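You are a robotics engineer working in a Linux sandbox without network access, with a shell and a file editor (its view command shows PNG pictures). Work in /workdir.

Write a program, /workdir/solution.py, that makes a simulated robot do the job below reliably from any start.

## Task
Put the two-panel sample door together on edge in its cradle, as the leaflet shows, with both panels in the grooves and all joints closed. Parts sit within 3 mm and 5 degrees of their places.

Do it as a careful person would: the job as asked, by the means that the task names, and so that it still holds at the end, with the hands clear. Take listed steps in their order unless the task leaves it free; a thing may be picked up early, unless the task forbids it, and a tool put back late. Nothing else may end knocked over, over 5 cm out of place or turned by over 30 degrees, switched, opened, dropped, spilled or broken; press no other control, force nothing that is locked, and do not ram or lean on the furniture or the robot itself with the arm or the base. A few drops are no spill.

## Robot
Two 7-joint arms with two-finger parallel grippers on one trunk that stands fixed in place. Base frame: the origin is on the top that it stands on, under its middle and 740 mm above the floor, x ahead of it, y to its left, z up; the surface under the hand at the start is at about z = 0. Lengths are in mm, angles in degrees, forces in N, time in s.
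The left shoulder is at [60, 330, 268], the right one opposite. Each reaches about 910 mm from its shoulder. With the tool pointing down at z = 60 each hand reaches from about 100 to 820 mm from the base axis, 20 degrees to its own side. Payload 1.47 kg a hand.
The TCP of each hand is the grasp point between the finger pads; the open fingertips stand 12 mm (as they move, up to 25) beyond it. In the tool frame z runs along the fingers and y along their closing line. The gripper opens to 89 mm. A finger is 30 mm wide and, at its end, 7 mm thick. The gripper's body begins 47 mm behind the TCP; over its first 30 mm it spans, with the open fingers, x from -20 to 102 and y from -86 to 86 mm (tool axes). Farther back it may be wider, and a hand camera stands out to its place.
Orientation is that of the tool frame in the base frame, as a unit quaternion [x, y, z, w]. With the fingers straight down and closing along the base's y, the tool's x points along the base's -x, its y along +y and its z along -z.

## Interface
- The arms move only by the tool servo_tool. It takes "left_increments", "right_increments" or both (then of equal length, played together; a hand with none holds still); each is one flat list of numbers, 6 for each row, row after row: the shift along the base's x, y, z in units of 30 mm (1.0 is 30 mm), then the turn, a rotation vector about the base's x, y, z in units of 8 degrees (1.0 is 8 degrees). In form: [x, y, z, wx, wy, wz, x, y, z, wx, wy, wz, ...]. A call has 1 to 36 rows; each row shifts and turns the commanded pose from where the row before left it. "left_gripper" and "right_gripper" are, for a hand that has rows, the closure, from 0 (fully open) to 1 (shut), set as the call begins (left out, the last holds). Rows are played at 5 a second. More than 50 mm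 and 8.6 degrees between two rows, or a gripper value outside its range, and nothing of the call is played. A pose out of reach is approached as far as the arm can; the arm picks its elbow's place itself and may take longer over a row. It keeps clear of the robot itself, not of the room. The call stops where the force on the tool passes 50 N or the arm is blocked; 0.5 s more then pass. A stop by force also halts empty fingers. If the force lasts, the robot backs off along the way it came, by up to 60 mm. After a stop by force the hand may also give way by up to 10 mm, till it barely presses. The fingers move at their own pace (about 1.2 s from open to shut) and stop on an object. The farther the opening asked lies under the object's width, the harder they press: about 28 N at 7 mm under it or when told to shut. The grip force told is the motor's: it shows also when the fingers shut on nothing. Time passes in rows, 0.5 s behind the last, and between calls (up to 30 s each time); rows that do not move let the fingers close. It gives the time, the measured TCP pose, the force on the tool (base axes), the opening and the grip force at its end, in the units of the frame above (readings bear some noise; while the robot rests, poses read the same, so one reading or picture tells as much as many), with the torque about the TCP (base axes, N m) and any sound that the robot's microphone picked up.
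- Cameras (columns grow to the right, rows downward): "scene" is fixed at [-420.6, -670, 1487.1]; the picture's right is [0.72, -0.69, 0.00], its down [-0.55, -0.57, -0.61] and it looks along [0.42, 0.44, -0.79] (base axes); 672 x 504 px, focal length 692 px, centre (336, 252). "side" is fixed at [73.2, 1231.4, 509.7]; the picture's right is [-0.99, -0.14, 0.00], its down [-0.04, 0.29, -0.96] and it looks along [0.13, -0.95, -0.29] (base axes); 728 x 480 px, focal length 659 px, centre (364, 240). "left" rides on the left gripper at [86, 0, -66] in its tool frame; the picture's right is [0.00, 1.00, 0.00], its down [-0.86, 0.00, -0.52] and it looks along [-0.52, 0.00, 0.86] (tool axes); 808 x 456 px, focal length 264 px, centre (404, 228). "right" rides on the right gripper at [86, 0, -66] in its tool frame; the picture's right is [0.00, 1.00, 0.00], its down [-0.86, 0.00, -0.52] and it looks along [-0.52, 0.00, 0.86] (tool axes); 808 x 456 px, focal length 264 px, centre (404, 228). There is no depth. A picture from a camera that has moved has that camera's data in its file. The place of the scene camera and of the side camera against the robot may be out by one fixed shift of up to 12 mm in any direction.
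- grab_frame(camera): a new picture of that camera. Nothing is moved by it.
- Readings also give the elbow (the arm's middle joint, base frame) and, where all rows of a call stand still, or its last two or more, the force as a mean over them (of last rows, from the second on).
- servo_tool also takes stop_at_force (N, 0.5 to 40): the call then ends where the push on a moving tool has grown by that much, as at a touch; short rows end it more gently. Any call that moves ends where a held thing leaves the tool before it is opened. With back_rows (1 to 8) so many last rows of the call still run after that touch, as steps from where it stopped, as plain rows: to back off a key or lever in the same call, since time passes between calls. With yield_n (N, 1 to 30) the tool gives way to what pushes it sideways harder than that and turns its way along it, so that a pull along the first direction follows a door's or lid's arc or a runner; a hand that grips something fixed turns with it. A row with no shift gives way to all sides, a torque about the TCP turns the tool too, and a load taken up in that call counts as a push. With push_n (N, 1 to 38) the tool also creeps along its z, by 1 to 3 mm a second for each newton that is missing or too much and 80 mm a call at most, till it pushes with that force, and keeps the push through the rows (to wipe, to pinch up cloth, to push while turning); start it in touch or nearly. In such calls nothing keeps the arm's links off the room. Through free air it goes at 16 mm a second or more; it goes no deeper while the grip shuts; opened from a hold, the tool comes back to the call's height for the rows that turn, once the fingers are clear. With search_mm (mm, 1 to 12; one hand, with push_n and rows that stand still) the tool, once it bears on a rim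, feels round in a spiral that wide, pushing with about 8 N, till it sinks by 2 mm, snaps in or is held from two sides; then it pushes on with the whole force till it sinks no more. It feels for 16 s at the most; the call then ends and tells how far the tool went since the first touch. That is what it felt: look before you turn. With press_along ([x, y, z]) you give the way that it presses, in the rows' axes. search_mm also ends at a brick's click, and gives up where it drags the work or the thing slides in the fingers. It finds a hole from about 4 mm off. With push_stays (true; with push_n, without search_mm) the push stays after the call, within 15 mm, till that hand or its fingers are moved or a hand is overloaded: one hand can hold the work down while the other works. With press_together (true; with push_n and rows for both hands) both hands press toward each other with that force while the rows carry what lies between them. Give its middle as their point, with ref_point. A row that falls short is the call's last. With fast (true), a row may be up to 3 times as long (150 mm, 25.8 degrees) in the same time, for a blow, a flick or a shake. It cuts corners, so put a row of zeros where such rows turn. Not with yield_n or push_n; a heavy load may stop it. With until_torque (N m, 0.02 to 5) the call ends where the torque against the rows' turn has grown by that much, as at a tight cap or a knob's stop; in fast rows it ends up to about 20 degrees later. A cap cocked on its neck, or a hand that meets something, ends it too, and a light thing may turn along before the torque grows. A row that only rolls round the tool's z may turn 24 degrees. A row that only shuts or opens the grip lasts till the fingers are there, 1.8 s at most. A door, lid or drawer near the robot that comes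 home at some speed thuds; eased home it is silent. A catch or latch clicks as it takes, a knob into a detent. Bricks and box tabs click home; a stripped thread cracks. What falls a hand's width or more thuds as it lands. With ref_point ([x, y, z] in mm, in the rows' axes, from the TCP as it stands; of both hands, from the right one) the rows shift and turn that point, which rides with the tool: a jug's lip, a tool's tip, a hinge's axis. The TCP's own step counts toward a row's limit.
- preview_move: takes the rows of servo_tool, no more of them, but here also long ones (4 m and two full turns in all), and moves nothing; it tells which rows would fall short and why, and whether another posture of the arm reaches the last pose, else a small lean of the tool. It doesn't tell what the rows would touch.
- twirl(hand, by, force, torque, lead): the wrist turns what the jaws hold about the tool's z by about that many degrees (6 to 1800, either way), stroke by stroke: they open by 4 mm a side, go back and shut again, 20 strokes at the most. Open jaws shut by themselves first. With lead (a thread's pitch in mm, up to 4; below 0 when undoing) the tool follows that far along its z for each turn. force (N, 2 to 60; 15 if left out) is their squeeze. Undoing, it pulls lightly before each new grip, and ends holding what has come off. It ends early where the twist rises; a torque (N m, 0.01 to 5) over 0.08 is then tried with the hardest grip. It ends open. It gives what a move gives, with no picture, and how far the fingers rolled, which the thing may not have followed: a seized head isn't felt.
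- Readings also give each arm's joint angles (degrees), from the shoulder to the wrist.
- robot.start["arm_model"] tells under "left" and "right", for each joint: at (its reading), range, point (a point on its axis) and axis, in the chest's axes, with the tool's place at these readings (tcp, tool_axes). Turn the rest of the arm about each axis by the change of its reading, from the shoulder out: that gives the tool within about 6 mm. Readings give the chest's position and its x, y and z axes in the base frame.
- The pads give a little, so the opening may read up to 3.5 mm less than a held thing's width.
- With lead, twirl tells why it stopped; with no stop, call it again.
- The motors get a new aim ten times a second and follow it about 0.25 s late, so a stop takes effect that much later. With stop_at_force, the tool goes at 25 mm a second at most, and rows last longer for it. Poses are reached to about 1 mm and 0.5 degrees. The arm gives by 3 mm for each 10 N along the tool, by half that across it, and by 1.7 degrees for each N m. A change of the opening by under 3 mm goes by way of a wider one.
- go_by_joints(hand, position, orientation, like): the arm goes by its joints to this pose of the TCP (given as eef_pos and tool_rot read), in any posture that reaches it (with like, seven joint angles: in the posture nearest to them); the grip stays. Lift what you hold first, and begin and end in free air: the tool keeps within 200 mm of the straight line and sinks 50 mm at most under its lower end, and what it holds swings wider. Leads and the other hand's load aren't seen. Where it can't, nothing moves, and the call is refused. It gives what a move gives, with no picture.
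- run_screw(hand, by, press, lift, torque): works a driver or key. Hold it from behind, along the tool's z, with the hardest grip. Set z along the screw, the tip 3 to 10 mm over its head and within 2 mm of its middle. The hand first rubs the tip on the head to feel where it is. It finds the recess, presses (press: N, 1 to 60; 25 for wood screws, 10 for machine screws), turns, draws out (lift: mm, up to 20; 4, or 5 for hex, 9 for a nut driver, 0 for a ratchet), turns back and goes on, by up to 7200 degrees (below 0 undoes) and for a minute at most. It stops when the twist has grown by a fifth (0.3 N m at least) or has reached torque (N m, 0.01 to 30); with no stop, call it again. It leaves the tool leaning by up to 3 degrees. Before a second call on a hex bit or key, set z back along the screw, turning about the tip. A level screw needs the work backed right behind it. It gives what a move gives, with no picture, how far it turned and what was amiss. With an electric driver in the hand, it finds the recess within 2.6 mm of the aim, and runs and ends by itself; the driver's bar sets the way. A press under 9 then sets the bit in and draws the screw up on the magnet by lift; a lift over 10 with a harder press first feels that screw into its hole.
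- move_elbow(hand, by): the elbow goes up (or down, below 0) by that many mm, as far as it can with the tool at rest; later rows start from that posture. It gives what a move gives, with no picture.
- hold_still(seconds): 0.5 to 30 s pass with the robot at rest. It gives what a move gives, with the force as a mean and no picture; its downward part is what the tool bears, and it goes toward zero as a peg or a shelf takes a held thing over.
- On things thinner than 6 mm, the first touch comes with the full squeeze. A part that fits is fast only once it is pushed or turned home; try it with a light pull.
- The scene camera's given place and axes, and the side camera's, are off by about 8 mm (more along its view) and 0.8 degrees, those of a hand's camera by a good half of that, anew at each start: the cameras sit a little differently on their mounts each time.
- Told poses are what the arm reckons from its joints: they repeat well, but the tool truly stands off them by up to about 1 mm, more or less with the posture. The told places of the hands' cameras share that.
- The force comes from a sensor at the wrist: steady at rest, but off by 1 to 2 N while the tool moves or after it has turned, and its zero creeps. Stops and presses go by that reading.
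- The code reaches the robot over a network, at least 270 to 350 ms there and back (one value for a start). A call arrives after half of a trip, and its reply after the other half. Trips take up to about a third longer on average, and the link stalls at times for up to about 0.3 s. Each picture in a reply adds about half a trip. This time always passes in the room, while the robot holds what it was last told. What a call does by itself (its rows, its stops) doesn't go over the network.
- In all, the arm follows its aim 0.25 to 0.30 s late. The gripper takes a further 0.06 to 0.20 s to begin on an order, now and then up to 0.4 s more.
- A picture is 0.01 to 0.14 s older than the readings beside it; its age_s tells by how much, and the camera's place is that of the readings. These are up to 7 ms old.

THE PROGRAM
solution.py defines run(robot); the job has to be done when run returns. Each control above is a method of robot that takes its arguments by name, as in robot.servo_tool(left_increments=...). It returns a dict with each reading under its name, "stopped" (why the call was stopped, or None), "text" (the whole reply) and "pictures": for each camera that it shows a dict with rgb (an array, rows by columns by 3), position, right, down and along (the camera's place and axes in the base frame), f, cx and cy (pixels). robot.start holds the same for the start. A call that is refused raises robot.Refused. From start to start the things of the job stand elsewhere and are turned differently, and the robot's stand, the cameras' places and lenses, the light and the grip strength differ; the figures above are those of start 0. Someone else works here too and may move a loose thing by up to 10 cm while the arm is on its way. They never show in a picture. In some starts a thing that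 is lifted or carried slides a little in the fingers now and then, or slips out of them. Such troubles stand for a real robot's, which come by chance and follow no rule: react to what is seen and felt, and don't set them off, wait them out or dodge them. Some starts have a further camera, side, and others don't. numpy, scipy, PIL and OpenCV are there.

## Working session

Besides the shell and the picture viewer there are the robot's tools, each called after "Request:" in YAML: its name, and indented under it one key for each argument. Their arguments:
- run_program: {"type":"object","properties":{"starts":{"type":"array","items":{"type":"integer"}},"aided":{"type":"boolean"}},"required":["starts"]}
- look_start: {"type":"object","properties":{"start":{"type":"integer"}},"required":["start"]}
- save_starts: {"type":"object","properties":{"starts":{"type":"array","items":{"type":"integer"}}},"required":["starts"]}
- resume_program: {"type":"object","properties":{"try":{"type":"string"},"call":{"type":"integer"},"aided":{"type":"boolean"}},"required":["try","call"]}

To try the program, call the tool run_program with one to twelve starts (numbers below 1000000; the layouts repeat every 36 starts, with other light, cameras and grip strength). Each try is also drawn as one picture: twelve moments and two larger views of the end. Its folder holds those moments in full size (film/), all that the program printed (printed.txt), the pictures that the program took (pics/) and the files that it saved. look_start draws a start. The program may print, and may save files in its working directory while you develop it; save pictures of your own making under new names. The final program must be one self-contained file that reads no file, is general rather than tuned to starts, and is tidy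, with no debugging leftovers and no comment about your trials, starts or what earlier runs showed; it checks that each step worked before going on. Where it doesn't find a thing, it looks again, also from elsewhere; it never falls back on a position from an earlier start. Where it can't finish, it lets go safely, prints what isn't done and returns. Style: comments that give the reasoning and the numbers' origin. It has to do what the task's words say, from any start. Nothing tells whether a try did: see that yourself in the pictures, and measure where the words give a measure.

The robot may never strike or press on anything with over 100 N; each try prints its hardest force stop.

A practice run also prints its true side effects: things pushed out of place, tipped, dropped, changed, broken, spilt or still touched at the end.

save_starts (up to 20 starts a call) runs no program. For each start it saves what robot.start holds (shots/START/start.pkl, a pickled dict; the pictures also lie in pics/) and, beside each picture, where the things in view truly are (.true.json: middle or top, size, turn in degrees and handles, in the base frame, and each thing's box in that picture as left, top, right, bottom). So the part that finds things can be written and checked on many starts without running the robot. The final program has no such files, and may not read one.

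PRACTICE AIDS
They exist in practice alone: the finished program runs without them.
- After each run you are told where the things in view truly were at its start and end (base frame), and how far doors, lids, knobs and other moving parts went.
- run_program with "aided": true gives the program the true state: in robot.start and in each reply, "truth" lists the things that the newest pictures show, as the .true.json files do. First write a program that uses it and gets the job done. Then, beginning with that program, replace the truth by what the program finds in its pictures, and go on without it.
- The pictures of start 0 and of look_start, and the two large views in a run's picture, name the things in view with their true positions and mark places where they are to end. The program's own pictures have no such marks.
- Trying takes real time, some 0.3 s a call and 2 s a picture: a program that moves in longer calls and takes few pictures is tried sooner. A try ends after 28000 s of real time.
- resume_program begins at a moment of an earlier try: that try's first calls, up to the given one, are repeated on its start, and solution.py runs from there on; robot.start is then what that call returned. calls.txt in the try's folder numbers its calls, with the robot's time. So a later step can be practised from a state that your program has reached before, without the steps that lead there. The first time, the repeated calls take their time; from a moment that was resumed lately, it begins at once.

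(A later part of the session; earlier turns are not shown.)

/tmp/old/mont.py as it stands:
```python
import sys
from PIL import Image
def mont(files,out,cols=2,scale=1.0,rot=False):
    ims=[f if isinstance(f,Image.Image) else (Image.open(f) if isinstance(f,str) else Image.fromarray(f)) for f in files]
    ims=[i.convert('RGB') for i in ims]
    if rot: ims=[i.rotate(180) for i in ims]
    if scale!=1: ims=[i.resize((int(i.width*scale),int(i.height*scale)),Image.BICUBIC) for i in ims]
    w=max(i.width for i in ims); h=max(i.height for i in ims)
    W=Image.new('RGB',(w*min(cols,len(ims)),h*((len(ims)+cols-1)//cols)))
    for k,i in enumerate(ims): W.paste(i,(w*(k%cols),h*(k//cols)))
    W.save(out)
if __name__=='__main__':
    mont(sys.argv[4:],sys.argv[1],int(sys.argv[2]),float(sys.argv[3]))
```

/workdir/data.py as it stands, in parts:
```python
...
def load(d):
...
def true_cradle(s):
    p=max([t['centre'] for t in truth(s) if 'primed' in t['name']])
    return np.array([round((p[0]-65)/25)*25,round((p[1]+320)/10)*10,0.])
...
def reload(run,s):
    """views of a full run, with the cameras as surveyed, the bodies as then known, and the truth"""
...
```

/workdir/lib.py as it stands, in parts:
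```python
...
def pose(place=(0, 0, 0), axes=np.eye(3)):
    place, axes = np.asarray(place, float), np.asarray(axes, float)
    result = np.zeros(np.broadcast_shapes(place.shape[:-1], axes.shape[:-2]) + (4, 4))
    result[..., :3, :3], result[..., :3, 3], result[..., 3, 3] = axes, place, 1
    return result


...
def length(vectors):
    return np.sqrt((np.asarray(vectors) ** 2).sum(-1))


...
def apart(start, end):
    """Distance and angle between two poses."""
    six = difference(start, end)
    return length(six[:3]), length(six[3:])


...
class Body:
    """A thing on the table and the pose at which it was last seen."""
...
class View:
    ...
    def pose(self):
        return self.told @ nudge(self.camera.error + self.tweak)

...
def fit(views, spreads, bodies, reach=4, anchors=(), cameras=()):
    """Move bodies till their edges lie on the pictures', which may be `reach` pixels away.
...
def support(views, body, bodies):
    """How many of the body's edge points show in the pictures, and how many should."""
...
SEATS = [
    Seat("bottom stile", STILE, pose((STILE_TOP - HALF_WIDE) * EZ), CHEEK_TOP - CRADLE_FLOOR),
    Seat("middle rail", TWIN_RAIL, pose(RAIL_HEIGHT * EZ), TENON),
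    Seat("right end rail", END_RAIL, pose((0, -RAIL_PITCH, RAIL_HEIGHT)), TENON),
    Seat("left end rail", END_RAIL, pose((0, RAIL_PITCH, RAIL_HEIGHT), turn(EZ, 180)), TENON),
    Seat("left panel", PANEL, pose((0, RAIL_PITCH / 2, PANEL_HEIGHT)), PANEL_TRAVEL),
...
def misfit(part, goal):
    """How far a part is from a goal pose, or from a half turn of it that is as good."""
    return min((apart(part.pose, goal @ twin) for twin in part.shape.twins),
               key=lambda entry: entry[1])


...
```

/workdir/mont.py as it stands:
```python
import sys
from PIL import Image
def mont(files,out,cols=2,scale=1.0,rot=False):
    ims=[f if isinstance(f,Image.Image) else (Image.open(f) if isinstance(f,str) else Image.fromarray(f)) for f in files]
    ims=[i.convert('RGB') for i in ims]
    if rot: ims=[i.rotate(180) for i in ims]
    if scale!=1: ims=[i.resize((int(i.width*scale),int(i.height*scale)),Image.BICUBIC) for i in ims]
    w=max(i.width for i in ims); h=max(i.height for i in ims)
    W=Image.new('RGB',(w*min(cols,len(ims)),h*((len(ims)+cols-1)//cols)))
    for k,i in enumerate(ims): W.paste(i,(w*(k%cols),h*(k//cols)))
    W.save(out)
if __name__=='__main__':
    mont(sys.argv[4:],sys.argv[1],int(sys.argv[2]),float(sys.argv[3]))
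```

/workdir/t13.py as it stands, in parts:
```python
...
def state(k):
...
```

```bash
cd /workdir && cat > t40.py <<'E'
from data import *
import lib
np.set_printoptions(precision=2,suppress=True,linewidth=200)
SET=[((.6,.1),(4,)),((.8,.2),(4,)),((1,.3),(4,)),((.8,.2),(4,2)),((1,.3),(4,2))]
tot=[[] for _ in SET]
for a in sys.argv[1:]:
    run,s=a.split(':')
    cams,V=reload(run,int(s))
    res=[[] for _ in SET]
    pairs=[(V[i],V[i+1]) for i in range(20,len(V)-1) if V[i].hand!=V[i+1].hand and V[i+1].state['t']-V[i].state['t']<3.5]
    for pr in pairs[::2]:
        B=pr[0].bodies; cr=B[0]
        seated=[(b,cr.pose@st.pose) for st in SEATS[:4] for b in B if b.shape is st.shape and misfit(b,cr.pose@st.pose)[0]<3 and misfit(b,cr.pose@st.pose)[1]<3]
        if not seated: continue
        for k,((t,r),reaches) in enumerate(SET):
            lib.VIEW_SPREAD=np.array([t,t,t,r,r,r])
            for v in pr: v.tweak=np.zeros(6)
            for reach in reaches: fit(list(pr),{},B,reach,anchors=[cr])
            for b,g in seated:
                g=min((g@tw for tw in b.shape.twins),key=lambda p:apart(p,b.pose)[1])
                tr=Body(b.shape,g); oth=[o for o in B if o is not b]
                s0=support(pr,tr,oth)
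                if s0[1]<150: continue
                fit(list(pr),{tr:np.array([3,3,3,.3,.3,.3])},oth,4)
                res[k].append((length((tr.place-g[:3,3])[:2]),s0[0]/s0[1]))
    print(a,len(res[0]),*[np.r_[np.mean(r,0),np.max(r,0)[0]] for r in res],flush=True)
    for k in range(len(SET)): tot[k]+=res[k]
print('all',*[np.r_[np.mean(r,0),np.percentile(r,95,0)[0]] for r in tot])
E
(python3 t40.py 045:187 045:197 045:191 045:189 045:186 045:188 045:190 045:192 045:193 > v/o1.txt &  python3 t40.py 045:194 045:195 045:196 040:159 044:180 042:174 038:110 038:122 036:126 > v/o2.txt; wait); cat v/o1.txt v/o2.txt
```

```text
045:187 30 [0.92 0.67 3.28] [0.93 0.69 2.68] [0.86 0.68 2.45] [0.86 0.7  2.7 ] [0.84 0.69 2.44]
045:197 32 [0.78 0.74 1.67] [0.78 0.74 1.69] [0.75 0.74 1.72] [0.8  0.74 1.72] [0.74 0.74 1.72]
045:191 31 [0.64 0.77 1.97] [0.65 0.76 1.99] [0.6  0.77 1.99] [0.64 0.77 2.  ] [0.6  0.77 1.99]
045:189 26 [0.63 0.75 1.82] [0.62 0.75 1.8 ] [0.7  0.73 1.81] [0.63 0.75 1.8 ] [0.67 0.74 1.84]
045:186 29 [0.78 0.73 1.9 ] [0.76 0.72 1.91] [0.78 0.72 1.9 ] [0.72 0.72 1.29] [0.75 0.72 1.3 ]
045:188 27 [0.56 0.81 2.53] [0.48 0.81 1.72] [0.48 0.8  1.68] [0.48 0.81 1.71] [0.49 0.8  1.69]
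045:190 31 [0.76 0.77 2.41] [0.8  0.77 2.4 ] [0.78 0.77 1.65] [0.79 0.77 2.4 ] [0.76 0.77 1.64]
045:192 29 [0.86 0.76 2.24] [0.88 0.75 2.25] [0.92 0.74 2.43] [0.89 0.75 2.27] [0.94 0.74 2.83]
045:193 29 [0.86 0.81 3.16] [0.85 0.82 3.16] [0.77 0.82 3.15] [0.85 0.82 3.16] [0.77 0.82 3.15]
all [0.76 0.76 1.82] [0.75 0.76 1.87] [0.74 0.75 1.8 ] [0.74 0.76 1.74] [0.73 0.75 1.71]
045:194 27 [0.62 0.78 1.71] [0.65 0.78 1.66] [0.61 0.78 1.68] [0.63 0.78 1.75] [0.6  0.78 1.67]
045:195 31 [0.93 0.65 2.5 ] [0.8  0.66 1.74] [0.84 0.67 1.86] [0.79 0.66 1.77] [0.79 0.67 1.75]
045:196 30 [0.78 0.71 1.77] [0.79 0.71 1.78] [0.79 0.71 1.9 ] [0.78 0.71 1.77] [0.79 0.7  1.78]
040:159 29 [0.71 0.72 2.24] [0.72 0.72 2.76] [0.69 0.71 2.72] [0.67 0.72 2.36] [0.65 0.72 2.36]
044:180 66 [0.99 0.69 3.04] [0.99 0.69 3.45] [1.   0.69 2.99] [0.99 0.69 3.05] [0.99 0.69 2.98]
042:174 29 [0.63 0.73 1.2 ] [0.58 0.74 1.24] [0.58 0.74 1.19] [0.58 0.74 1.19] [0.57 0.74 1.22]
038:110 22 [0.87 0.84 2.55] [0.91 0.85 2.58] [0.89 0.85 2.6 ] [0.9  0.85 2.58] [0.87 0.85 2.6 ]
038:122 38 [1.06 0.77 3.49] [0.95 0.77 3.48] [0.95 0.77 3.54] [0.95 0.77 3.47] [1.01 0.77 3.46]
036:126 27 [0.73 0.74 1.48] [0.73 0.74 1.5 ] [0.72 0.75 1.55] [0.72 0.74 1.52] [0.69 0.75 1.55]
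all [0.84 0.73 1.72] [0.82 0.73 1.67] [0.82 0.73 1.71] [0.81 0.73 1.68] [0.81 0.73 1.69]
```

```bash
cd /workdir && cmp solution.py keep/final_045.py && echo same && grep -nE "DEV|\blog\(|Spy|open\(|pickle|truth|import " solution.py; awk 'length>100' solution.py | wc -l; grep -niE "trial|earlier|start [0-9]|run [0-9]" solution.py; grep -n "print(" solution.py
```

```text
same
2:import contextlib
3:import itertools
4:from collections import namedtuple
5:from functools import cache, cached_property, partial
6:from operator import itemgetter
8:import cv2
9:import numpy as np
10:from scipy.optimize import least_squares
11:from scipy.sparse.csgraph import dijkstra
12:from scipy.spatial import ConvexHull
13:from scipy.spatial.transform import Rotation
845:            signs[i] += lanes.mean() * min(1, breadth / 4 - 1) * np.log(uneven.clip(0.1, 1) / 0.26)
0
1578:        trial = Body(part.shape, part.pose)
1581:        fit(views, {trial: SNUG}, others, 6)
1582:        shown, expected = support(views, trial, others)
1583:        return expected > 50 and (shown < 0.33 * expected or apart(part.pose, trial.pose)[0] > 4)
1966:    # The fingers' backs, 12 from their middle, start 12 behind the edge.
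1877:def footprint(panel):
1981:    start, level = footprint(panel), level_line(panel)
1998:    here, flat, room, random = footprint(panel), is_flat(panel), bench.room([panel]), bench.random
2051:    here, docks = footprint(panel), docks_near(bench, panel.place)
2505:                    print(f"Giving up: {trouble}.")
2507:                print(f"Looking again: {trouble}.")
2517:    print("Not in place: " + ", ".join(wanting) + "." if wanting else "The door is together.")
```

Request:
run_program:
  starts: [198,199,200,201,202,203,204,205,206,207,208,209]

```text
start 198: the program ran to its end; ended at 1035 s after 505 calls; force stops 0; side effects: none; picture: runs/046_start198/film.png
truly, at the start (base frame, mm): grooved door stile middle [209.0, 227.0, 23.0], turned -70.0 degrees; grooved door stile middle [208.0, -203.0, 23.0], turned -98.0 degrees; door end rail middle [144.0, 87.0, 10.0], turned 6.0 degrees; twin-grooved door rail middle [411.0, 120.0, 10.0], turned 22.0 degrees; door end rail middle [571.0, 68.0, 10.0], turned -106.0 degrees; small primed panel middle [321.0, -300.0, 78.0], turned -90.0 degrees; small primed panel middle [390.0, -300.0, 78.0], turned -90.0 degrees; leaflet middle [581.0, -288.0, 133.0], turned -88.0 degrees
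truly, at the end (base frame, mm): grooved door stile middle [325.0, 20.0, 35.0], turned 90.0 degrees; grooved door stile middle [325.0, 20.0, 210.0], turned -90.0 degrees; door end rail middle [325.0, 167.0, 122.0], turned -90.0 degrees; twin-grooved door rail middle [325.0, 20.0, 122.0], turned -90.0 degrees; door end rail middle [325.0, -128.0, 122.0], turned 90.0 degrees; small primed panel middle [325.0, 94.0, 121.0], turned 90.0 degrees; small primed panel middle [325.0, -53.0, 121.0], turned -90.0 degrees; thick washer middle [240.0, -745.0, 24.0], turned -90.0 degrees
The door is together.

start 199: the program ran to its end; ended at 927 s after 476 calls; force stops 0; side effects: none; picture: runs/046_start199/film.png
truly, at the start (base frame, mm): grooved door stile middle [203.0, 325.0, 23.0], turned -109.0 degrees; grooved door stile middle [219.0, -80.0, 23.0], turned -90.0 degrees; door end rail middle [429.0, 224.0, 10.0], turned -12.0 degrees; twin-grooved door rail middle [537.0, 238.0, 10.0], turned -113.0 degrees; door end rail middle [417.0, 43.0, 10.0], turned -30.0 degrees; small primed panel middle [321.0, -250.0, 78.0], turned -90.0 degrees; small primed panel middle [390.0, -250.0, 78.0], turned -90.0 degrees; leaflet middle [606.0, -200.0, 133.0], turned -91.0 degrees
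truly, at the end (base frame, mm): grooved door stile middle [325.0, 70.0, 35.0], turned -90.0 degrees; grooved door stile middle [325.0, 70.0, 210.0], turned 90.0 degrees; door end rail middle [325.0, 217.0, 122.0], turned -90.0 degrees; twin-grooved door rail middle [325.0, 70.0, 122.0], turned 90.0 degrees; door end rail middle [325.0, -78.0, 122.0], turned 90.0 degrees; small primed panel middle [325.0, 143.0, 121.0], turned 90.0 degrees; small primed panel middle [325.0, -5.0, 121.0], turned -90.0 degrees; thick washer middle [240.0, -695.0, 24.0], turned -90.0 degrees; thick washer middle [240.0, -745.0, 24.0], turned -90.0 degrees
Looking again: something nearby has moved.
The door is together.

start 200: the program ran to its end; ended at 949 s after 451 calls; force stops 0; side effects: none; picture: runs/046_start200/film.png
truly, at the start (base frame, mm): grooved door stile middle [190.0, 542.0, 23.0], turned -132.0 degrees; grooved door stile middle [151.0, 132.0, 23.0], turned -97.0 degrees; door end rail middle [472.0, 328.0, 10.0], turned -85.0 degrees; twin-grooved door rail middle [229.0, 277.0, 10.0], turned -4.0 degrees; door end rail middle [536.0, 554.0, 10.0], turned -7.0 degrees; small primed panel middle [320.0, -50.0, 78.0], turned -90.0 degrees; small primed panel middle [390.0, -50.0, 78.0], turned -90.0 degrees; leaflet middle [588.0, 49.0, 133.0], turned -99.0 degrees
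truly, at the end (base frame, mm): grooved door stile middle [325.0, 270.0, 35.0], turned 90.0 degrees; grooved door stile middle [325.0, 270.0, 210.0], turned -90.0 degrees; door end rail middle [325.0, 122.0, 122.0], turned 90.0 degrees; twin-grooved door rail middle [325.0, 270.0, 122.0], turned 90.0 degrees; door end rail middle [325.0, 418.0, 122.0], turned -90.0 degrees; small primed panel middle [325.0, 345.0, 121.0], turned -90.0 degrees; small primed panel middle [325.0, 196.0, 121.0], turned -90.0 degrees; thick washer middle [240.0, -545.0, 24.0], turned -90.0 degrees; thick washer middle [240.0, -495.0, 24.0], turned -90.0 degrees
The door is together.

start 201: the program ran to its end; ended at 948 s after 468 calls; force stops 0; side effects: none; picture: runs/046_start201/film.png
truly, at the start (base frame, mm): grooved door stile middle [155.0, 583.0, 23.0], turned -76.0 degrees; grooved door stile middle [195.0, 164.0, 23.0], turned -110.0 degrees; door end rail middle [325.0, 421.0, 51.0], turned -90.0 degrees; twin-grooved door rail middle [482.0, 400.0, 10.0], turned -15.0 degrees; door end rail middle [386.0, 562.0, 36.0], turned 165.0 degrees; small primed panel middle [320.0, -50.0, 78.0], turned -90.0 degrees; small primed panel middle [390.0, -50.0, 78.0], turned -90.0 degrees; leaflet middle [560.0, -18.0, 133.0], turned -100.0 degrees
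truly, at the end (base frame, mm): grooved door stile middle [325.0, 270.0, 35.0], turned 90.0 degrees; grooved door stile middle [325.0, 271.0, 210.0], turned -90.0 degrees; door end rail middle [325.0, 418.0, 122.0], turned -90.0 degrees; twin-grooved door rail middle [325.0, 271.0, 122.0], turned 90.0 degrees; door end rail middle [325.0, 123.0, 122.0], turned 90.0 degrees; small primed panel middle [325.0, 346.0, 121.0], turned -90.0 degrees; small primed panel middle [325.0, 197.0, 121.0], turned -90.0 degrees; thick washer middle [240.0, -545.0, 24.0], turned -90.0 degrees; thick washer middle [240.0, -495.0, 24.0], turned -90.0 degrees
The door is together.

start 202: the program ran to its end; ended at 972 s after 461 calls; force stops 0; side effects: none; picture: runs/046_start202/film.png
truly, at the start (base frame, mm): grooved door stile middle [177.0, 100.0, 23.0], turned -99.0 degrees; grooved door stile middle [248.0, -148.0, 23.0], turned -89.0 degrees; door end rail middle [350.0, 173.0, 32.0], turned 46.0 degrees; twin-grooved door rail middle [345.0, 403.0, 10.0], turned -58.0 degrees; door end rail middle [421.0, 165.0, 10.0], turned -134.0 degrees; small primed panel middle [321.0, -350.0, 78.0], turned -90.0 degrees; small primed panel middle [390.0, -350.0, 78.0], turned -90.0 degrees; leaflet middle [528.0, -329.0, 133.0], turned -87.0 degrees
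truly, at the end (base frame, mm): grooved door stile middle [325.0, -29.0, 35.0], turned -90.0 degrees; grooved door stile middle [325.0, -30.0, 210.0], turned -90.0 degrees; door end rail middle [326.0, -177.0, 122.0], turned 90.0 degrees; twin-grooved door rail middle [325.0, -30.0, 122.0], turned 91.0 degrees; door end rail middle [325.0, 118.0, 122.0], turned -90.0 degrees; small primed panel middle [325.0, 44.0, 121.0], turned 90.0 degrees; small primed panel middle [326.0, -104.0, 121.0], turned -90.0 degrees
The door is together.

start 203: the program ran to its end; ended at 908 s after 436 calls; force stops 0; side effects: none; picture: runs/046_start203/film.png
truly, at the start (base frame, mm): grooved door stile middle [104.0, 4.0, 23.0], turned -99.0 degrees; grooved door stile middle [186.0, -146.0, 23.0], turned -91.0 degrees; door end rail middle [408.0, 23.0, 10.0], turned -16.0 degrees; twin-grooved door rail middle [604.0, 223.0, 10.0], turned -93.0 degrees; door end rail middle [498.0, 175.0, 10.0], turned 83.0 degrees; small primed panel middle [321.0, -350.0, 78.0], turned -90.0 degrees; small primed panel middle [390.0, -350.0, 78.0], turned -90.0 degrees; leaflet middle [601.0, -233.0, 133.0], turned -92.0 degrees
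truly, at the end (base frame, mm): grooved door stile middle [325.0, -30.0, 35.0], turned 90.0 degrees; grooved door stile middle [325.0, -30.0, 210.0], turned -90.0 degrees; door end rail middle [325.0, -178.0, 122.0], turned 90.0 degrees; twin-grooved door rail middle [325.0, -30.0, 122.0], turned -90.0 degrees; door end rail middle [325.0, 118.0, 122.0], turned -90.0 degrees; small primed panel middle [325.0, 44.0, 121.0], turned 90.0 degrees; small primed panel middle [325.0, -103.0, 121.0], turned -90.0 degrees
The door is together.

start 204: the program ran to its end; ended at 895 s after 446 calls; force stops 0; side effects: none; picture: runs/046_start204/film.png
truly, at the start (base frame, mm): grooved door stile middle [162.0, 543.0, 23.0], turned -141.0 degrees; grooved door stile middle [194.0, 170.0, 23.0], turned -99.0 degrees; door end rail middle [433.0, 273.0, 10.0], turned -13.0 degrees; twin-grooved door rail middle [599.0, 399.0, 10.0], turned 159.0 degrees; door end rail middle [450.0, 447.0, 10.0], turned 54.0 degrees; small primed panel middle [320.0, -50.0, 78.0], turned -90.0 degrees; small primed panel middle [390.0, -50.0, 78.0], turned -90.0 degrees; leaflet middle [616.0, -8.0, 133.0], turned -90.0 degrees
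truly, at the end (base frame, mm): grooved door stile middle [325.0, 270.0, 35.0], turned 90.0 degrees; grooved door stile middle [325.0, 271.0, 210.0], turned -90.0 degrees; door end rail middle [325.0, 123.0, 122.0], turned 90.0 degrees; twin-grooved door rail middle [325.0, 270.0, 122.0], turned 90.0 degrees; door end rail middle [325.0, 418.0, 122.0], turned -90.0 degrees; small primed panel middle [325.0, 344.0, 121.0], turned -90.0 degrees; small primed panel middle [325.0, 196.0, 121.0], turned 90.0 degrees; thick washer middle [240.0, -545.0, 24.0], turned -90.0 degrees; thick washer middle [240.0, -495.0, 24.0], turned -90.0 degrees
The door is together.

start 205: the program ran to its end; ended at 1349 s after 641 calls; force stops 0; side effects: none; picture: runs/046_start205/film.png
truly, at the start (base frame, mm): grooved door stile middle [143.0, 623.0, 23.0], turned -123.0 degrees; grooved door stile middle [198.0, 245.0, 23.0], turned -97.0 degrees; door end rail middle [453.0, 693.0, 22.0], turned 140.0 degrees; twin-grooved door rail middle [541.0, 637.0, 10.0], turned 26.0 degrees; door end rail middle [595.0, 770.0, 10.0], turned 52.0 degrees; small primed panel middle [320.0, 150.0, 78.0], turned -90.0 degrees; small primed panel middle [389.0, 150.0, 78.0], turned -90.0 degrees; leaflet middle [535.0, 271.0, 133.0], turned -86.0 degrees; drilled jig plate middle [324.0, -275.0, 16.0], turned -90.0 degrees
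truly, at the end (base frame, mm): grooved door stile middle [325.0, 471.0, 35.0], turned 90.0 degrees; grooved door stile middle [325.0, 471.0, 210.0], turned 90.0 degrees; door end rail middle [325.0, 324.0, 122.0], turned 90.0 degrees; twin-grooved door rail middle [325.0, 471.0, 122.0], turned 90.0 degrees; door end rail middle [325.0, 619.0, 122.0], turned -90.0 degrees; small primed panel middle [325.0, 545.0, 121.0], turned 90.0 degrees; small primed panel middle [325.0, 397.0, 121.0], turned 90.0 degrees
Looking again: something nearby has moved.
Looking again: a part has slipped out of the fingers.
Looking again: a part has slipped out of the fingers.
The door is together.

start 206: the program ran to its end; ended at 890 s after 415 calls; force stops 0; side effects: none; picture: runs/046_start206/film.png
truly, at the start (base frame, mm): grooved door stile middle [118.0, 88.0, 23.0], turned 74.0 degrees; grooved door stile middle [181.0, -318.0, 23.0], turned -98.0 degrees; door end rail middle [366.0, -6.0, 10.0], turned -177.0 degrees; twin-grooved door rail middle [459.0, 71.0, 10.0], turned -9.0 degrees; door end rail middle [319.0, 352.0, 10.0], turned 82.0 degrees; small primed panel middle [271.0, -400.0, 78.0], turned -90.0 degrees; small primed panel middle [340.0, -400.0, 78.0], turned -90.0 degrees; leaflet middle [490.0, -396.0, 133.0], turned -81.0 degrees
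truly, at the end (base frame, mm): grooved door stile middle [275.0, -80.0, 35.0], turned 90.0 degrees; grooved door stile middle [275.0, -80.0, 210.0], turned -90.0 degrees; door end rail middle [275.0, -227.0, 122.0], turned 90.0 degrees; twin-grooved door rail middle [275.0, -80.0, 122.0], turned -90.0 degrees; door end rail middle [275.0, 68.0, 122.0], turned -90.0 degrees; small primed panel middle [274.0, -6.0, 121.0], turned 90.0 degrees; small primed panel middle [274.0, -153.0, 121.0], turned -90.0 degrees
The door is together.

start 207: the program ran to its end; ended at 859 s after 433 calls; force stops 0; side effects: none; picture: runs/046_start207/film.png
truly, at the start (base frame, mm): grooved door stile middle [182.0, 203.0, 23.0], turned 178.0 degrees; grooved door stile middle [152.0, -100.0, 23.0], turned -84.0 degrees; door end rail middle [465.0, 153.0, 10.0], turned -87.0 degrees; twin-grooved door rail middle [427.0, 26.0, 12.0], turned 132.0 degrees; door end rail middle [144.0, 127.0, 10.0], turned -84.0 degrees; small primed panel middle [321.0, -350.0, 78.0], turned -90.0 degrees; small primed panel middle [390.0, -350.0, 78.0], turned -90.0 degrees; leaflet middle [571.0, -322.0, 133.0], turned -94.0 degrees
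truly, at the end (base frame, mm): grooved door stile middle [325.0, -30.0, 35.0], turned -90.0 degrees; grooved door stile middle [325.0, -30.0, 210.0], turned -90.0 degrees; door end rail middle [325.0, 117.0, 122.0], turned -90.0 degrees; twin-grooved door rail middle [325.0, -30.0, 122.0], turned -90.0 degrees; door end rail middle [325.0, -178.0, 122.0], turned 90.0 degrees; small primed panel middle [325.0, 43.0, 121.0], turned 90.0 degrees; small primed panel middle [325.0, -104.0, 121.0], turned -90.0 degrees
The door is together.

start 208: the program ran to its end; ended at 1007 s after 483 calls; force stops 0; side effects: none; picture: runs/046_start208/film.png
truly, at the start (base frame, mm): grooved door stile middle [17.0, 606.0, 23.0], turned -83.0 degrees; grooved door stile middle [172.0, 201.0, 23.0], turned -99.0 degrees; door end rail middle [221.0, 747.0, 32.0], turned 105.0 degrees; twin-grooved door rail middle [198.0, 831.0, 10.0], turned -54.0 degrees; door end rail middle [137.0, 694.0, 14.0], turned -167.0 degrees; small primed panel middle [270.0, 100.0, 78.0], turned -90.0 degrees; small primed panel middle [340.0, 100.0, 78.0], turned -90.0 degrees; leaflet middle [531.0, 223.0, 133.0], turned -87.0 degrees
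truly, at the end (base frame, mm): grooved door stile middle [275.0, 421.0, 35.0], turned -90.0 degrees; grooved door stile middle [276.0, 421.0, 210.0], turned 90.0 degrees; door end rail middle [276.0, 568.0, 122.0], turned -90.0 degrees; twin-grooved door rail middle [275.0, 421.0, 122.0], turned -90.0 degrees; door end rail middle [275.0, 273.0, 122.0], turned 90.0 degrees; small primed panel middle [275.0, 494.0, 121.0], turned 90.0 degrees; small primed panel middle [275.0, 347.0, 121.0], turned -90.0 degrees
Looking again: something nearby has moved.
The door is together.

start 209: the program ran to its end; ended at 1467 s after 647 calls; force stops 0; side effects: none; picture: runs/046_start209/film.png
truly, at the start (base frame, mm): grooved door stile middle [122.0, 2.0, 23.0], turned -85.0 degrees; grooved door stile middle [196.0, -227.0, 23.0], turned -88.0 degrees; door end rail middle [415.0, 329.0, 10.0], turned -98.0 degrees; twin-grooved door rail middle [376.0, 119.0, 32.0], turned -153.0 degrees; door end rail middle [415.0, 88.0, 10.0], turned 162.0 degrees; small primed panel middle [271.0, -400.0, 78.0], turned -90.0 degrees; small primed panel middle [340.0, -400.0, 78.0], turned -90.0 degrees; leaflet middle [499.0, -419.0, 133.0], turned -82.0 degrees
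truly, at the end (base frame, mm): grooved door stile middle [275.0, -80.0, 210.0], turned 90.0 degrees; grooved door stile middle [275.0, -80.0, 35.0], turned 90.0 degrees; door end rail middle [275.0, 68.0, 122.0], turned -90.0 degrees; twin-grooved door rail middle [275.0, -80.0, 122.0], turned -90.0 degrees; door end rail middle [275.0, -228.0, 122.0], turned 90.0 degrees; small primed panel middle [274.0, -6.0, 121.0], turned 90.0 degrees; small primed panel middle [275.0, -153.0, 121.0], turned 90.0 degrees
Looking again: something nearby has moved.
The door is together.
```

```bash
cd /workdir && cat > t41.py <<'E'
from data import *
# true end poses as reported: (x,y,z,turn) bottom, top, rails, panels
E={198:"325 20 35 90;325 20 210 -90;325 167 122 -90;325 20 122 -90;325 -128 122 90;325 94 121 90;325 -53 121 -90",
199:"325 70 35 -90;325 70 210 90;325 217 122 -90;325 70 122 90;325 -78 122 90;325 143 121 90;325 -5 121 -90",
200:"325 270 35 90;325 270 210 -90;325 122 122 90;325 270 122 90;325 418 122 -90;325 345 121 -90;325 196 121 -90",
201:"325 270 35 90;325 271 210 -90;325 418 122 -90;325 271 122 90;325 123 122 90;325 346 121 -90;325 197 121 -90",
202:"325 -29 35 -90;325 -30 210 -90;326 -177 122 90;325 -30 122 91;325 118 122 -90;325 44 121 90;326 -104 121 -90",
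203:"325 -30 35 90;325 -30 210 -90;325 -178 122 90;325 -30 122 -90;325 118 122 -90;325 44 121 90;325 -103 121 -90",
204:"325 270 35 90;325 271 210 -90;325 123 122 90;325 270 122 90;325 418 122 -90;325 344 121 -90;325 196 121 90",
205:"325 471 35 90;325 471 210 90;325 324 122 90;325 471 122 90;325 619 122 -90;325 545 121 90;325 397 121 90",
206:"275 -80 35 90;275 -80 210 -90;275 -227 122 90;275 -80 122 -90;275 68 122 -90;274 -6 121 90;274 -153 121 -90",
207:"325 -30 35 -90;325 -30 210 -90;325 117 122 -90;325 -30 122 -90;325 -178 122 90;325 43 121 90;325 -104 121 -90",
208:"275 421 35 -90;276 421 210 90;276 568 122 -90;275 421 122 -90;275 273 122 90;275 494 121 90;275 347 121 -90",
209:"275 -80 210 90;275 -80 35 90;275 68 122 -90;275 -80 122 -90;275 -228 122 90;274 -6 121 90;275 -153 121 90"}
seats=np.array([s.pose[:3,3] for s in SEATS])
for s,t in E.items():
    P=np.array([r.split() for r in t.split(';')],float); d=length(P[:,None,:3]-(seats+true_cradle(s)))
    print(s,'all seats',len(set(d.argmin(1)))==7,'twin middle',d.argmin(1)[3]==1,'worst mm %.1f'%d.min(1).max(),'deg',np.abs(np.abs(P[:,3])-90).max())
ims=[]
for s in E:
    fs=sorted(glob.glob(f'runs/046_start{s}/pics/*.png'),key=lambda f:int(f.split('/')[-1].split('_')[0]))
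    best=None
    for f in fs[-2:]:
        j=json.load(open(f[:-4]+'.json')); al=np.array(j['along'])
        if best is None or abs(al[2])<best[0]: best=abs(al[2]),f
    ims.append(best[1])
mont(ims,'v/ends046.png',3,0.62)
E
python3 t41.py; ls runs/046_start205; sed -n '1,3p' runs/046_start205/calls.txt | cut -c1-250; grep -ciE "thud" runs/046_start*/calls.txt | tr '\n' ' '; echo; grep -hiE "left the tool|blocked|thud" runs/046_start*/calls.txt | cut -c1-250
```

```text
198 all seats True twin middle True worst mm 0.8 deg 0.0
199 all seats True twin middle True worst mm 1.2 deg 0.0
200 all seats True twin middle True worst mm 1.2 deg 0.0
201 all seats True twin middle True worst mm 2.2 deg 0.0
202 all seats True twin middle True worst mm 1.1 deg 1.0
203 all seats True twin middle True worst mm 0.8 deg 0.0
204 all seats True twin middle True worst mm 1.1 deg 0.0
205 all seats True twin middle True worst mm 1.5 deg 0.0
206 all seats True twin middle True worst mm 1.2 deg 0.0
207 all seats True twin middle True worst mm 0.8 deg 0.0
208 all seats True twin middle True worst mm 1.5 deg 0.0
209 all seats True twin middle True worst mm 1.0 deg 0.0
calls.txt
film
film.png
pics
printed.txt
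solution.py
1 1.3 s servo_tool
2 3.0 s servo_tool
3 6.1 s go_by_joints
runs/046_start198/calls.txt:0 runs/046_start199/calls.txt:0 runs/046_start200/calls.txt:0 runs/046_start201/calls.txt:0 runs/046_start202/calls.txt:0 runs/046_start203/calls.txt:0 runs/046_start204/calls.txt:0 runs/046_start205/calls.txt:0 runs/046_start206/calls.txt:0 runs/046_start207/calls.txt:0 runs/046_start208/calls.txt:0 runs/046_start209/calls.txt:0 
```

View /workdir/v/ends046.png

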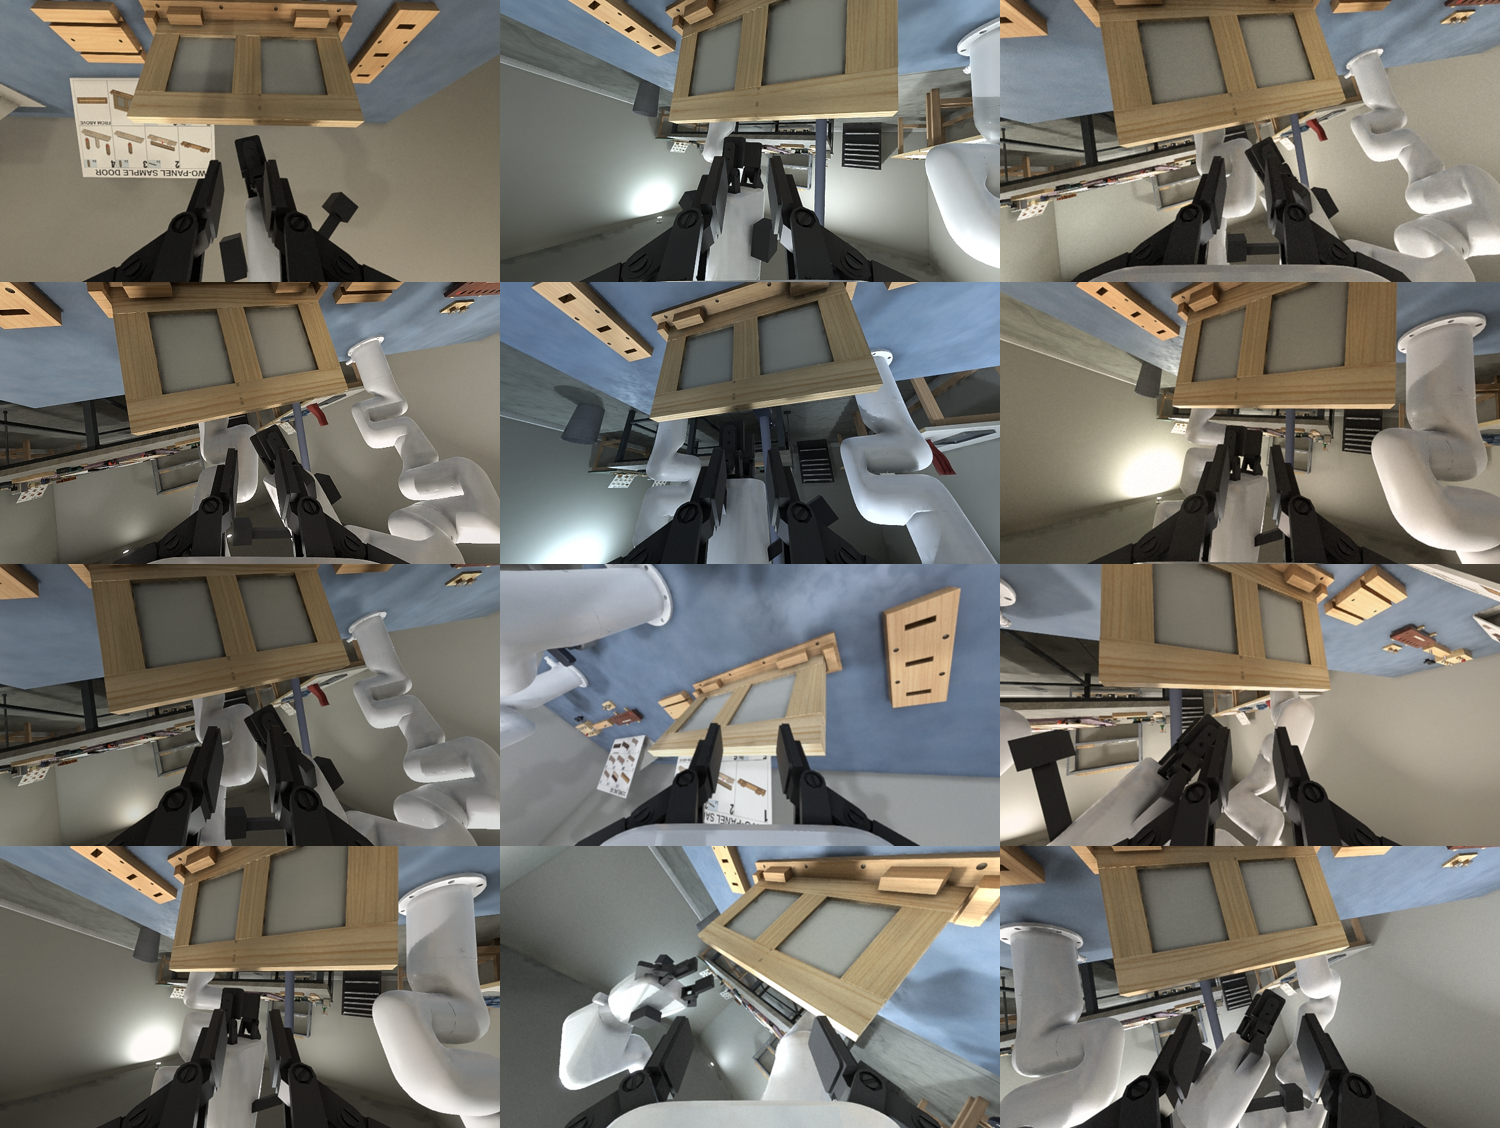

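View /workdir/runs/046_start209/film.png

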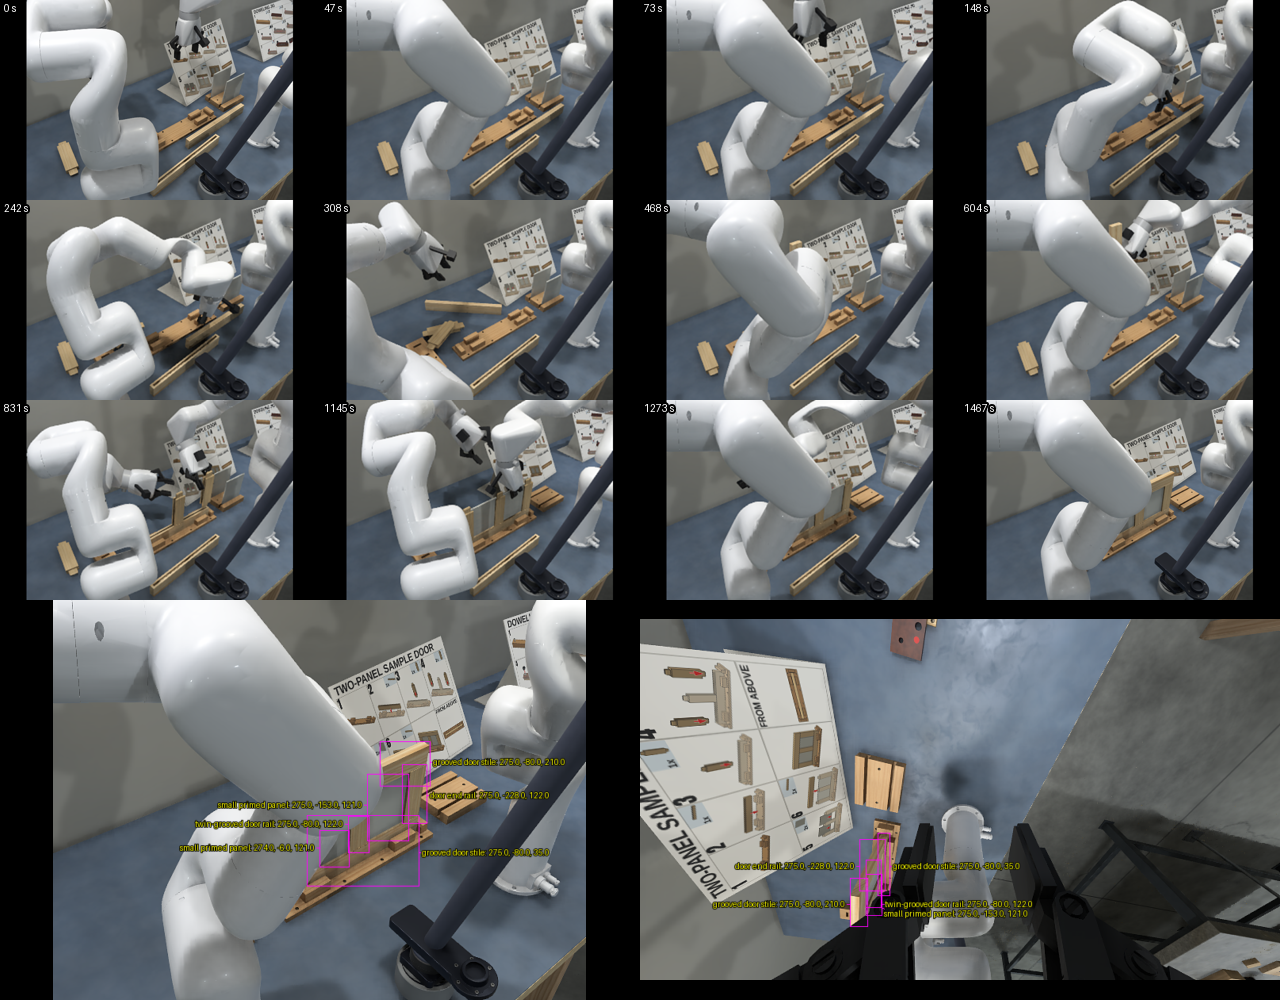

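View /workdir/runs/046_start205/film.png

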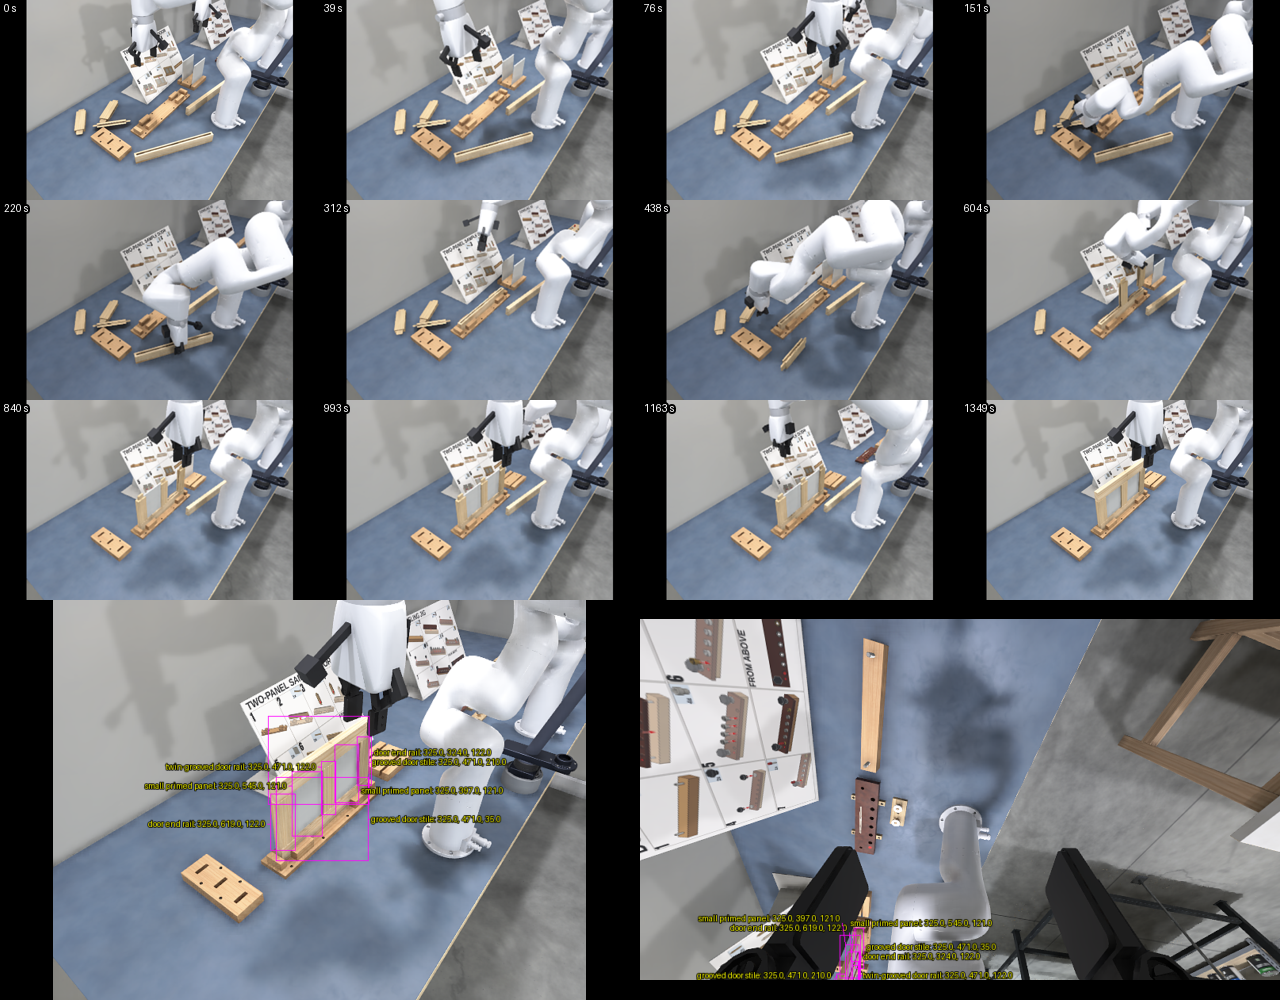

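```bash
cd /workdir && cmp solution.py runs/046_start209/solution.py && echo "solution.py is the tested build"
```

```text
solution.py is the tested build
```

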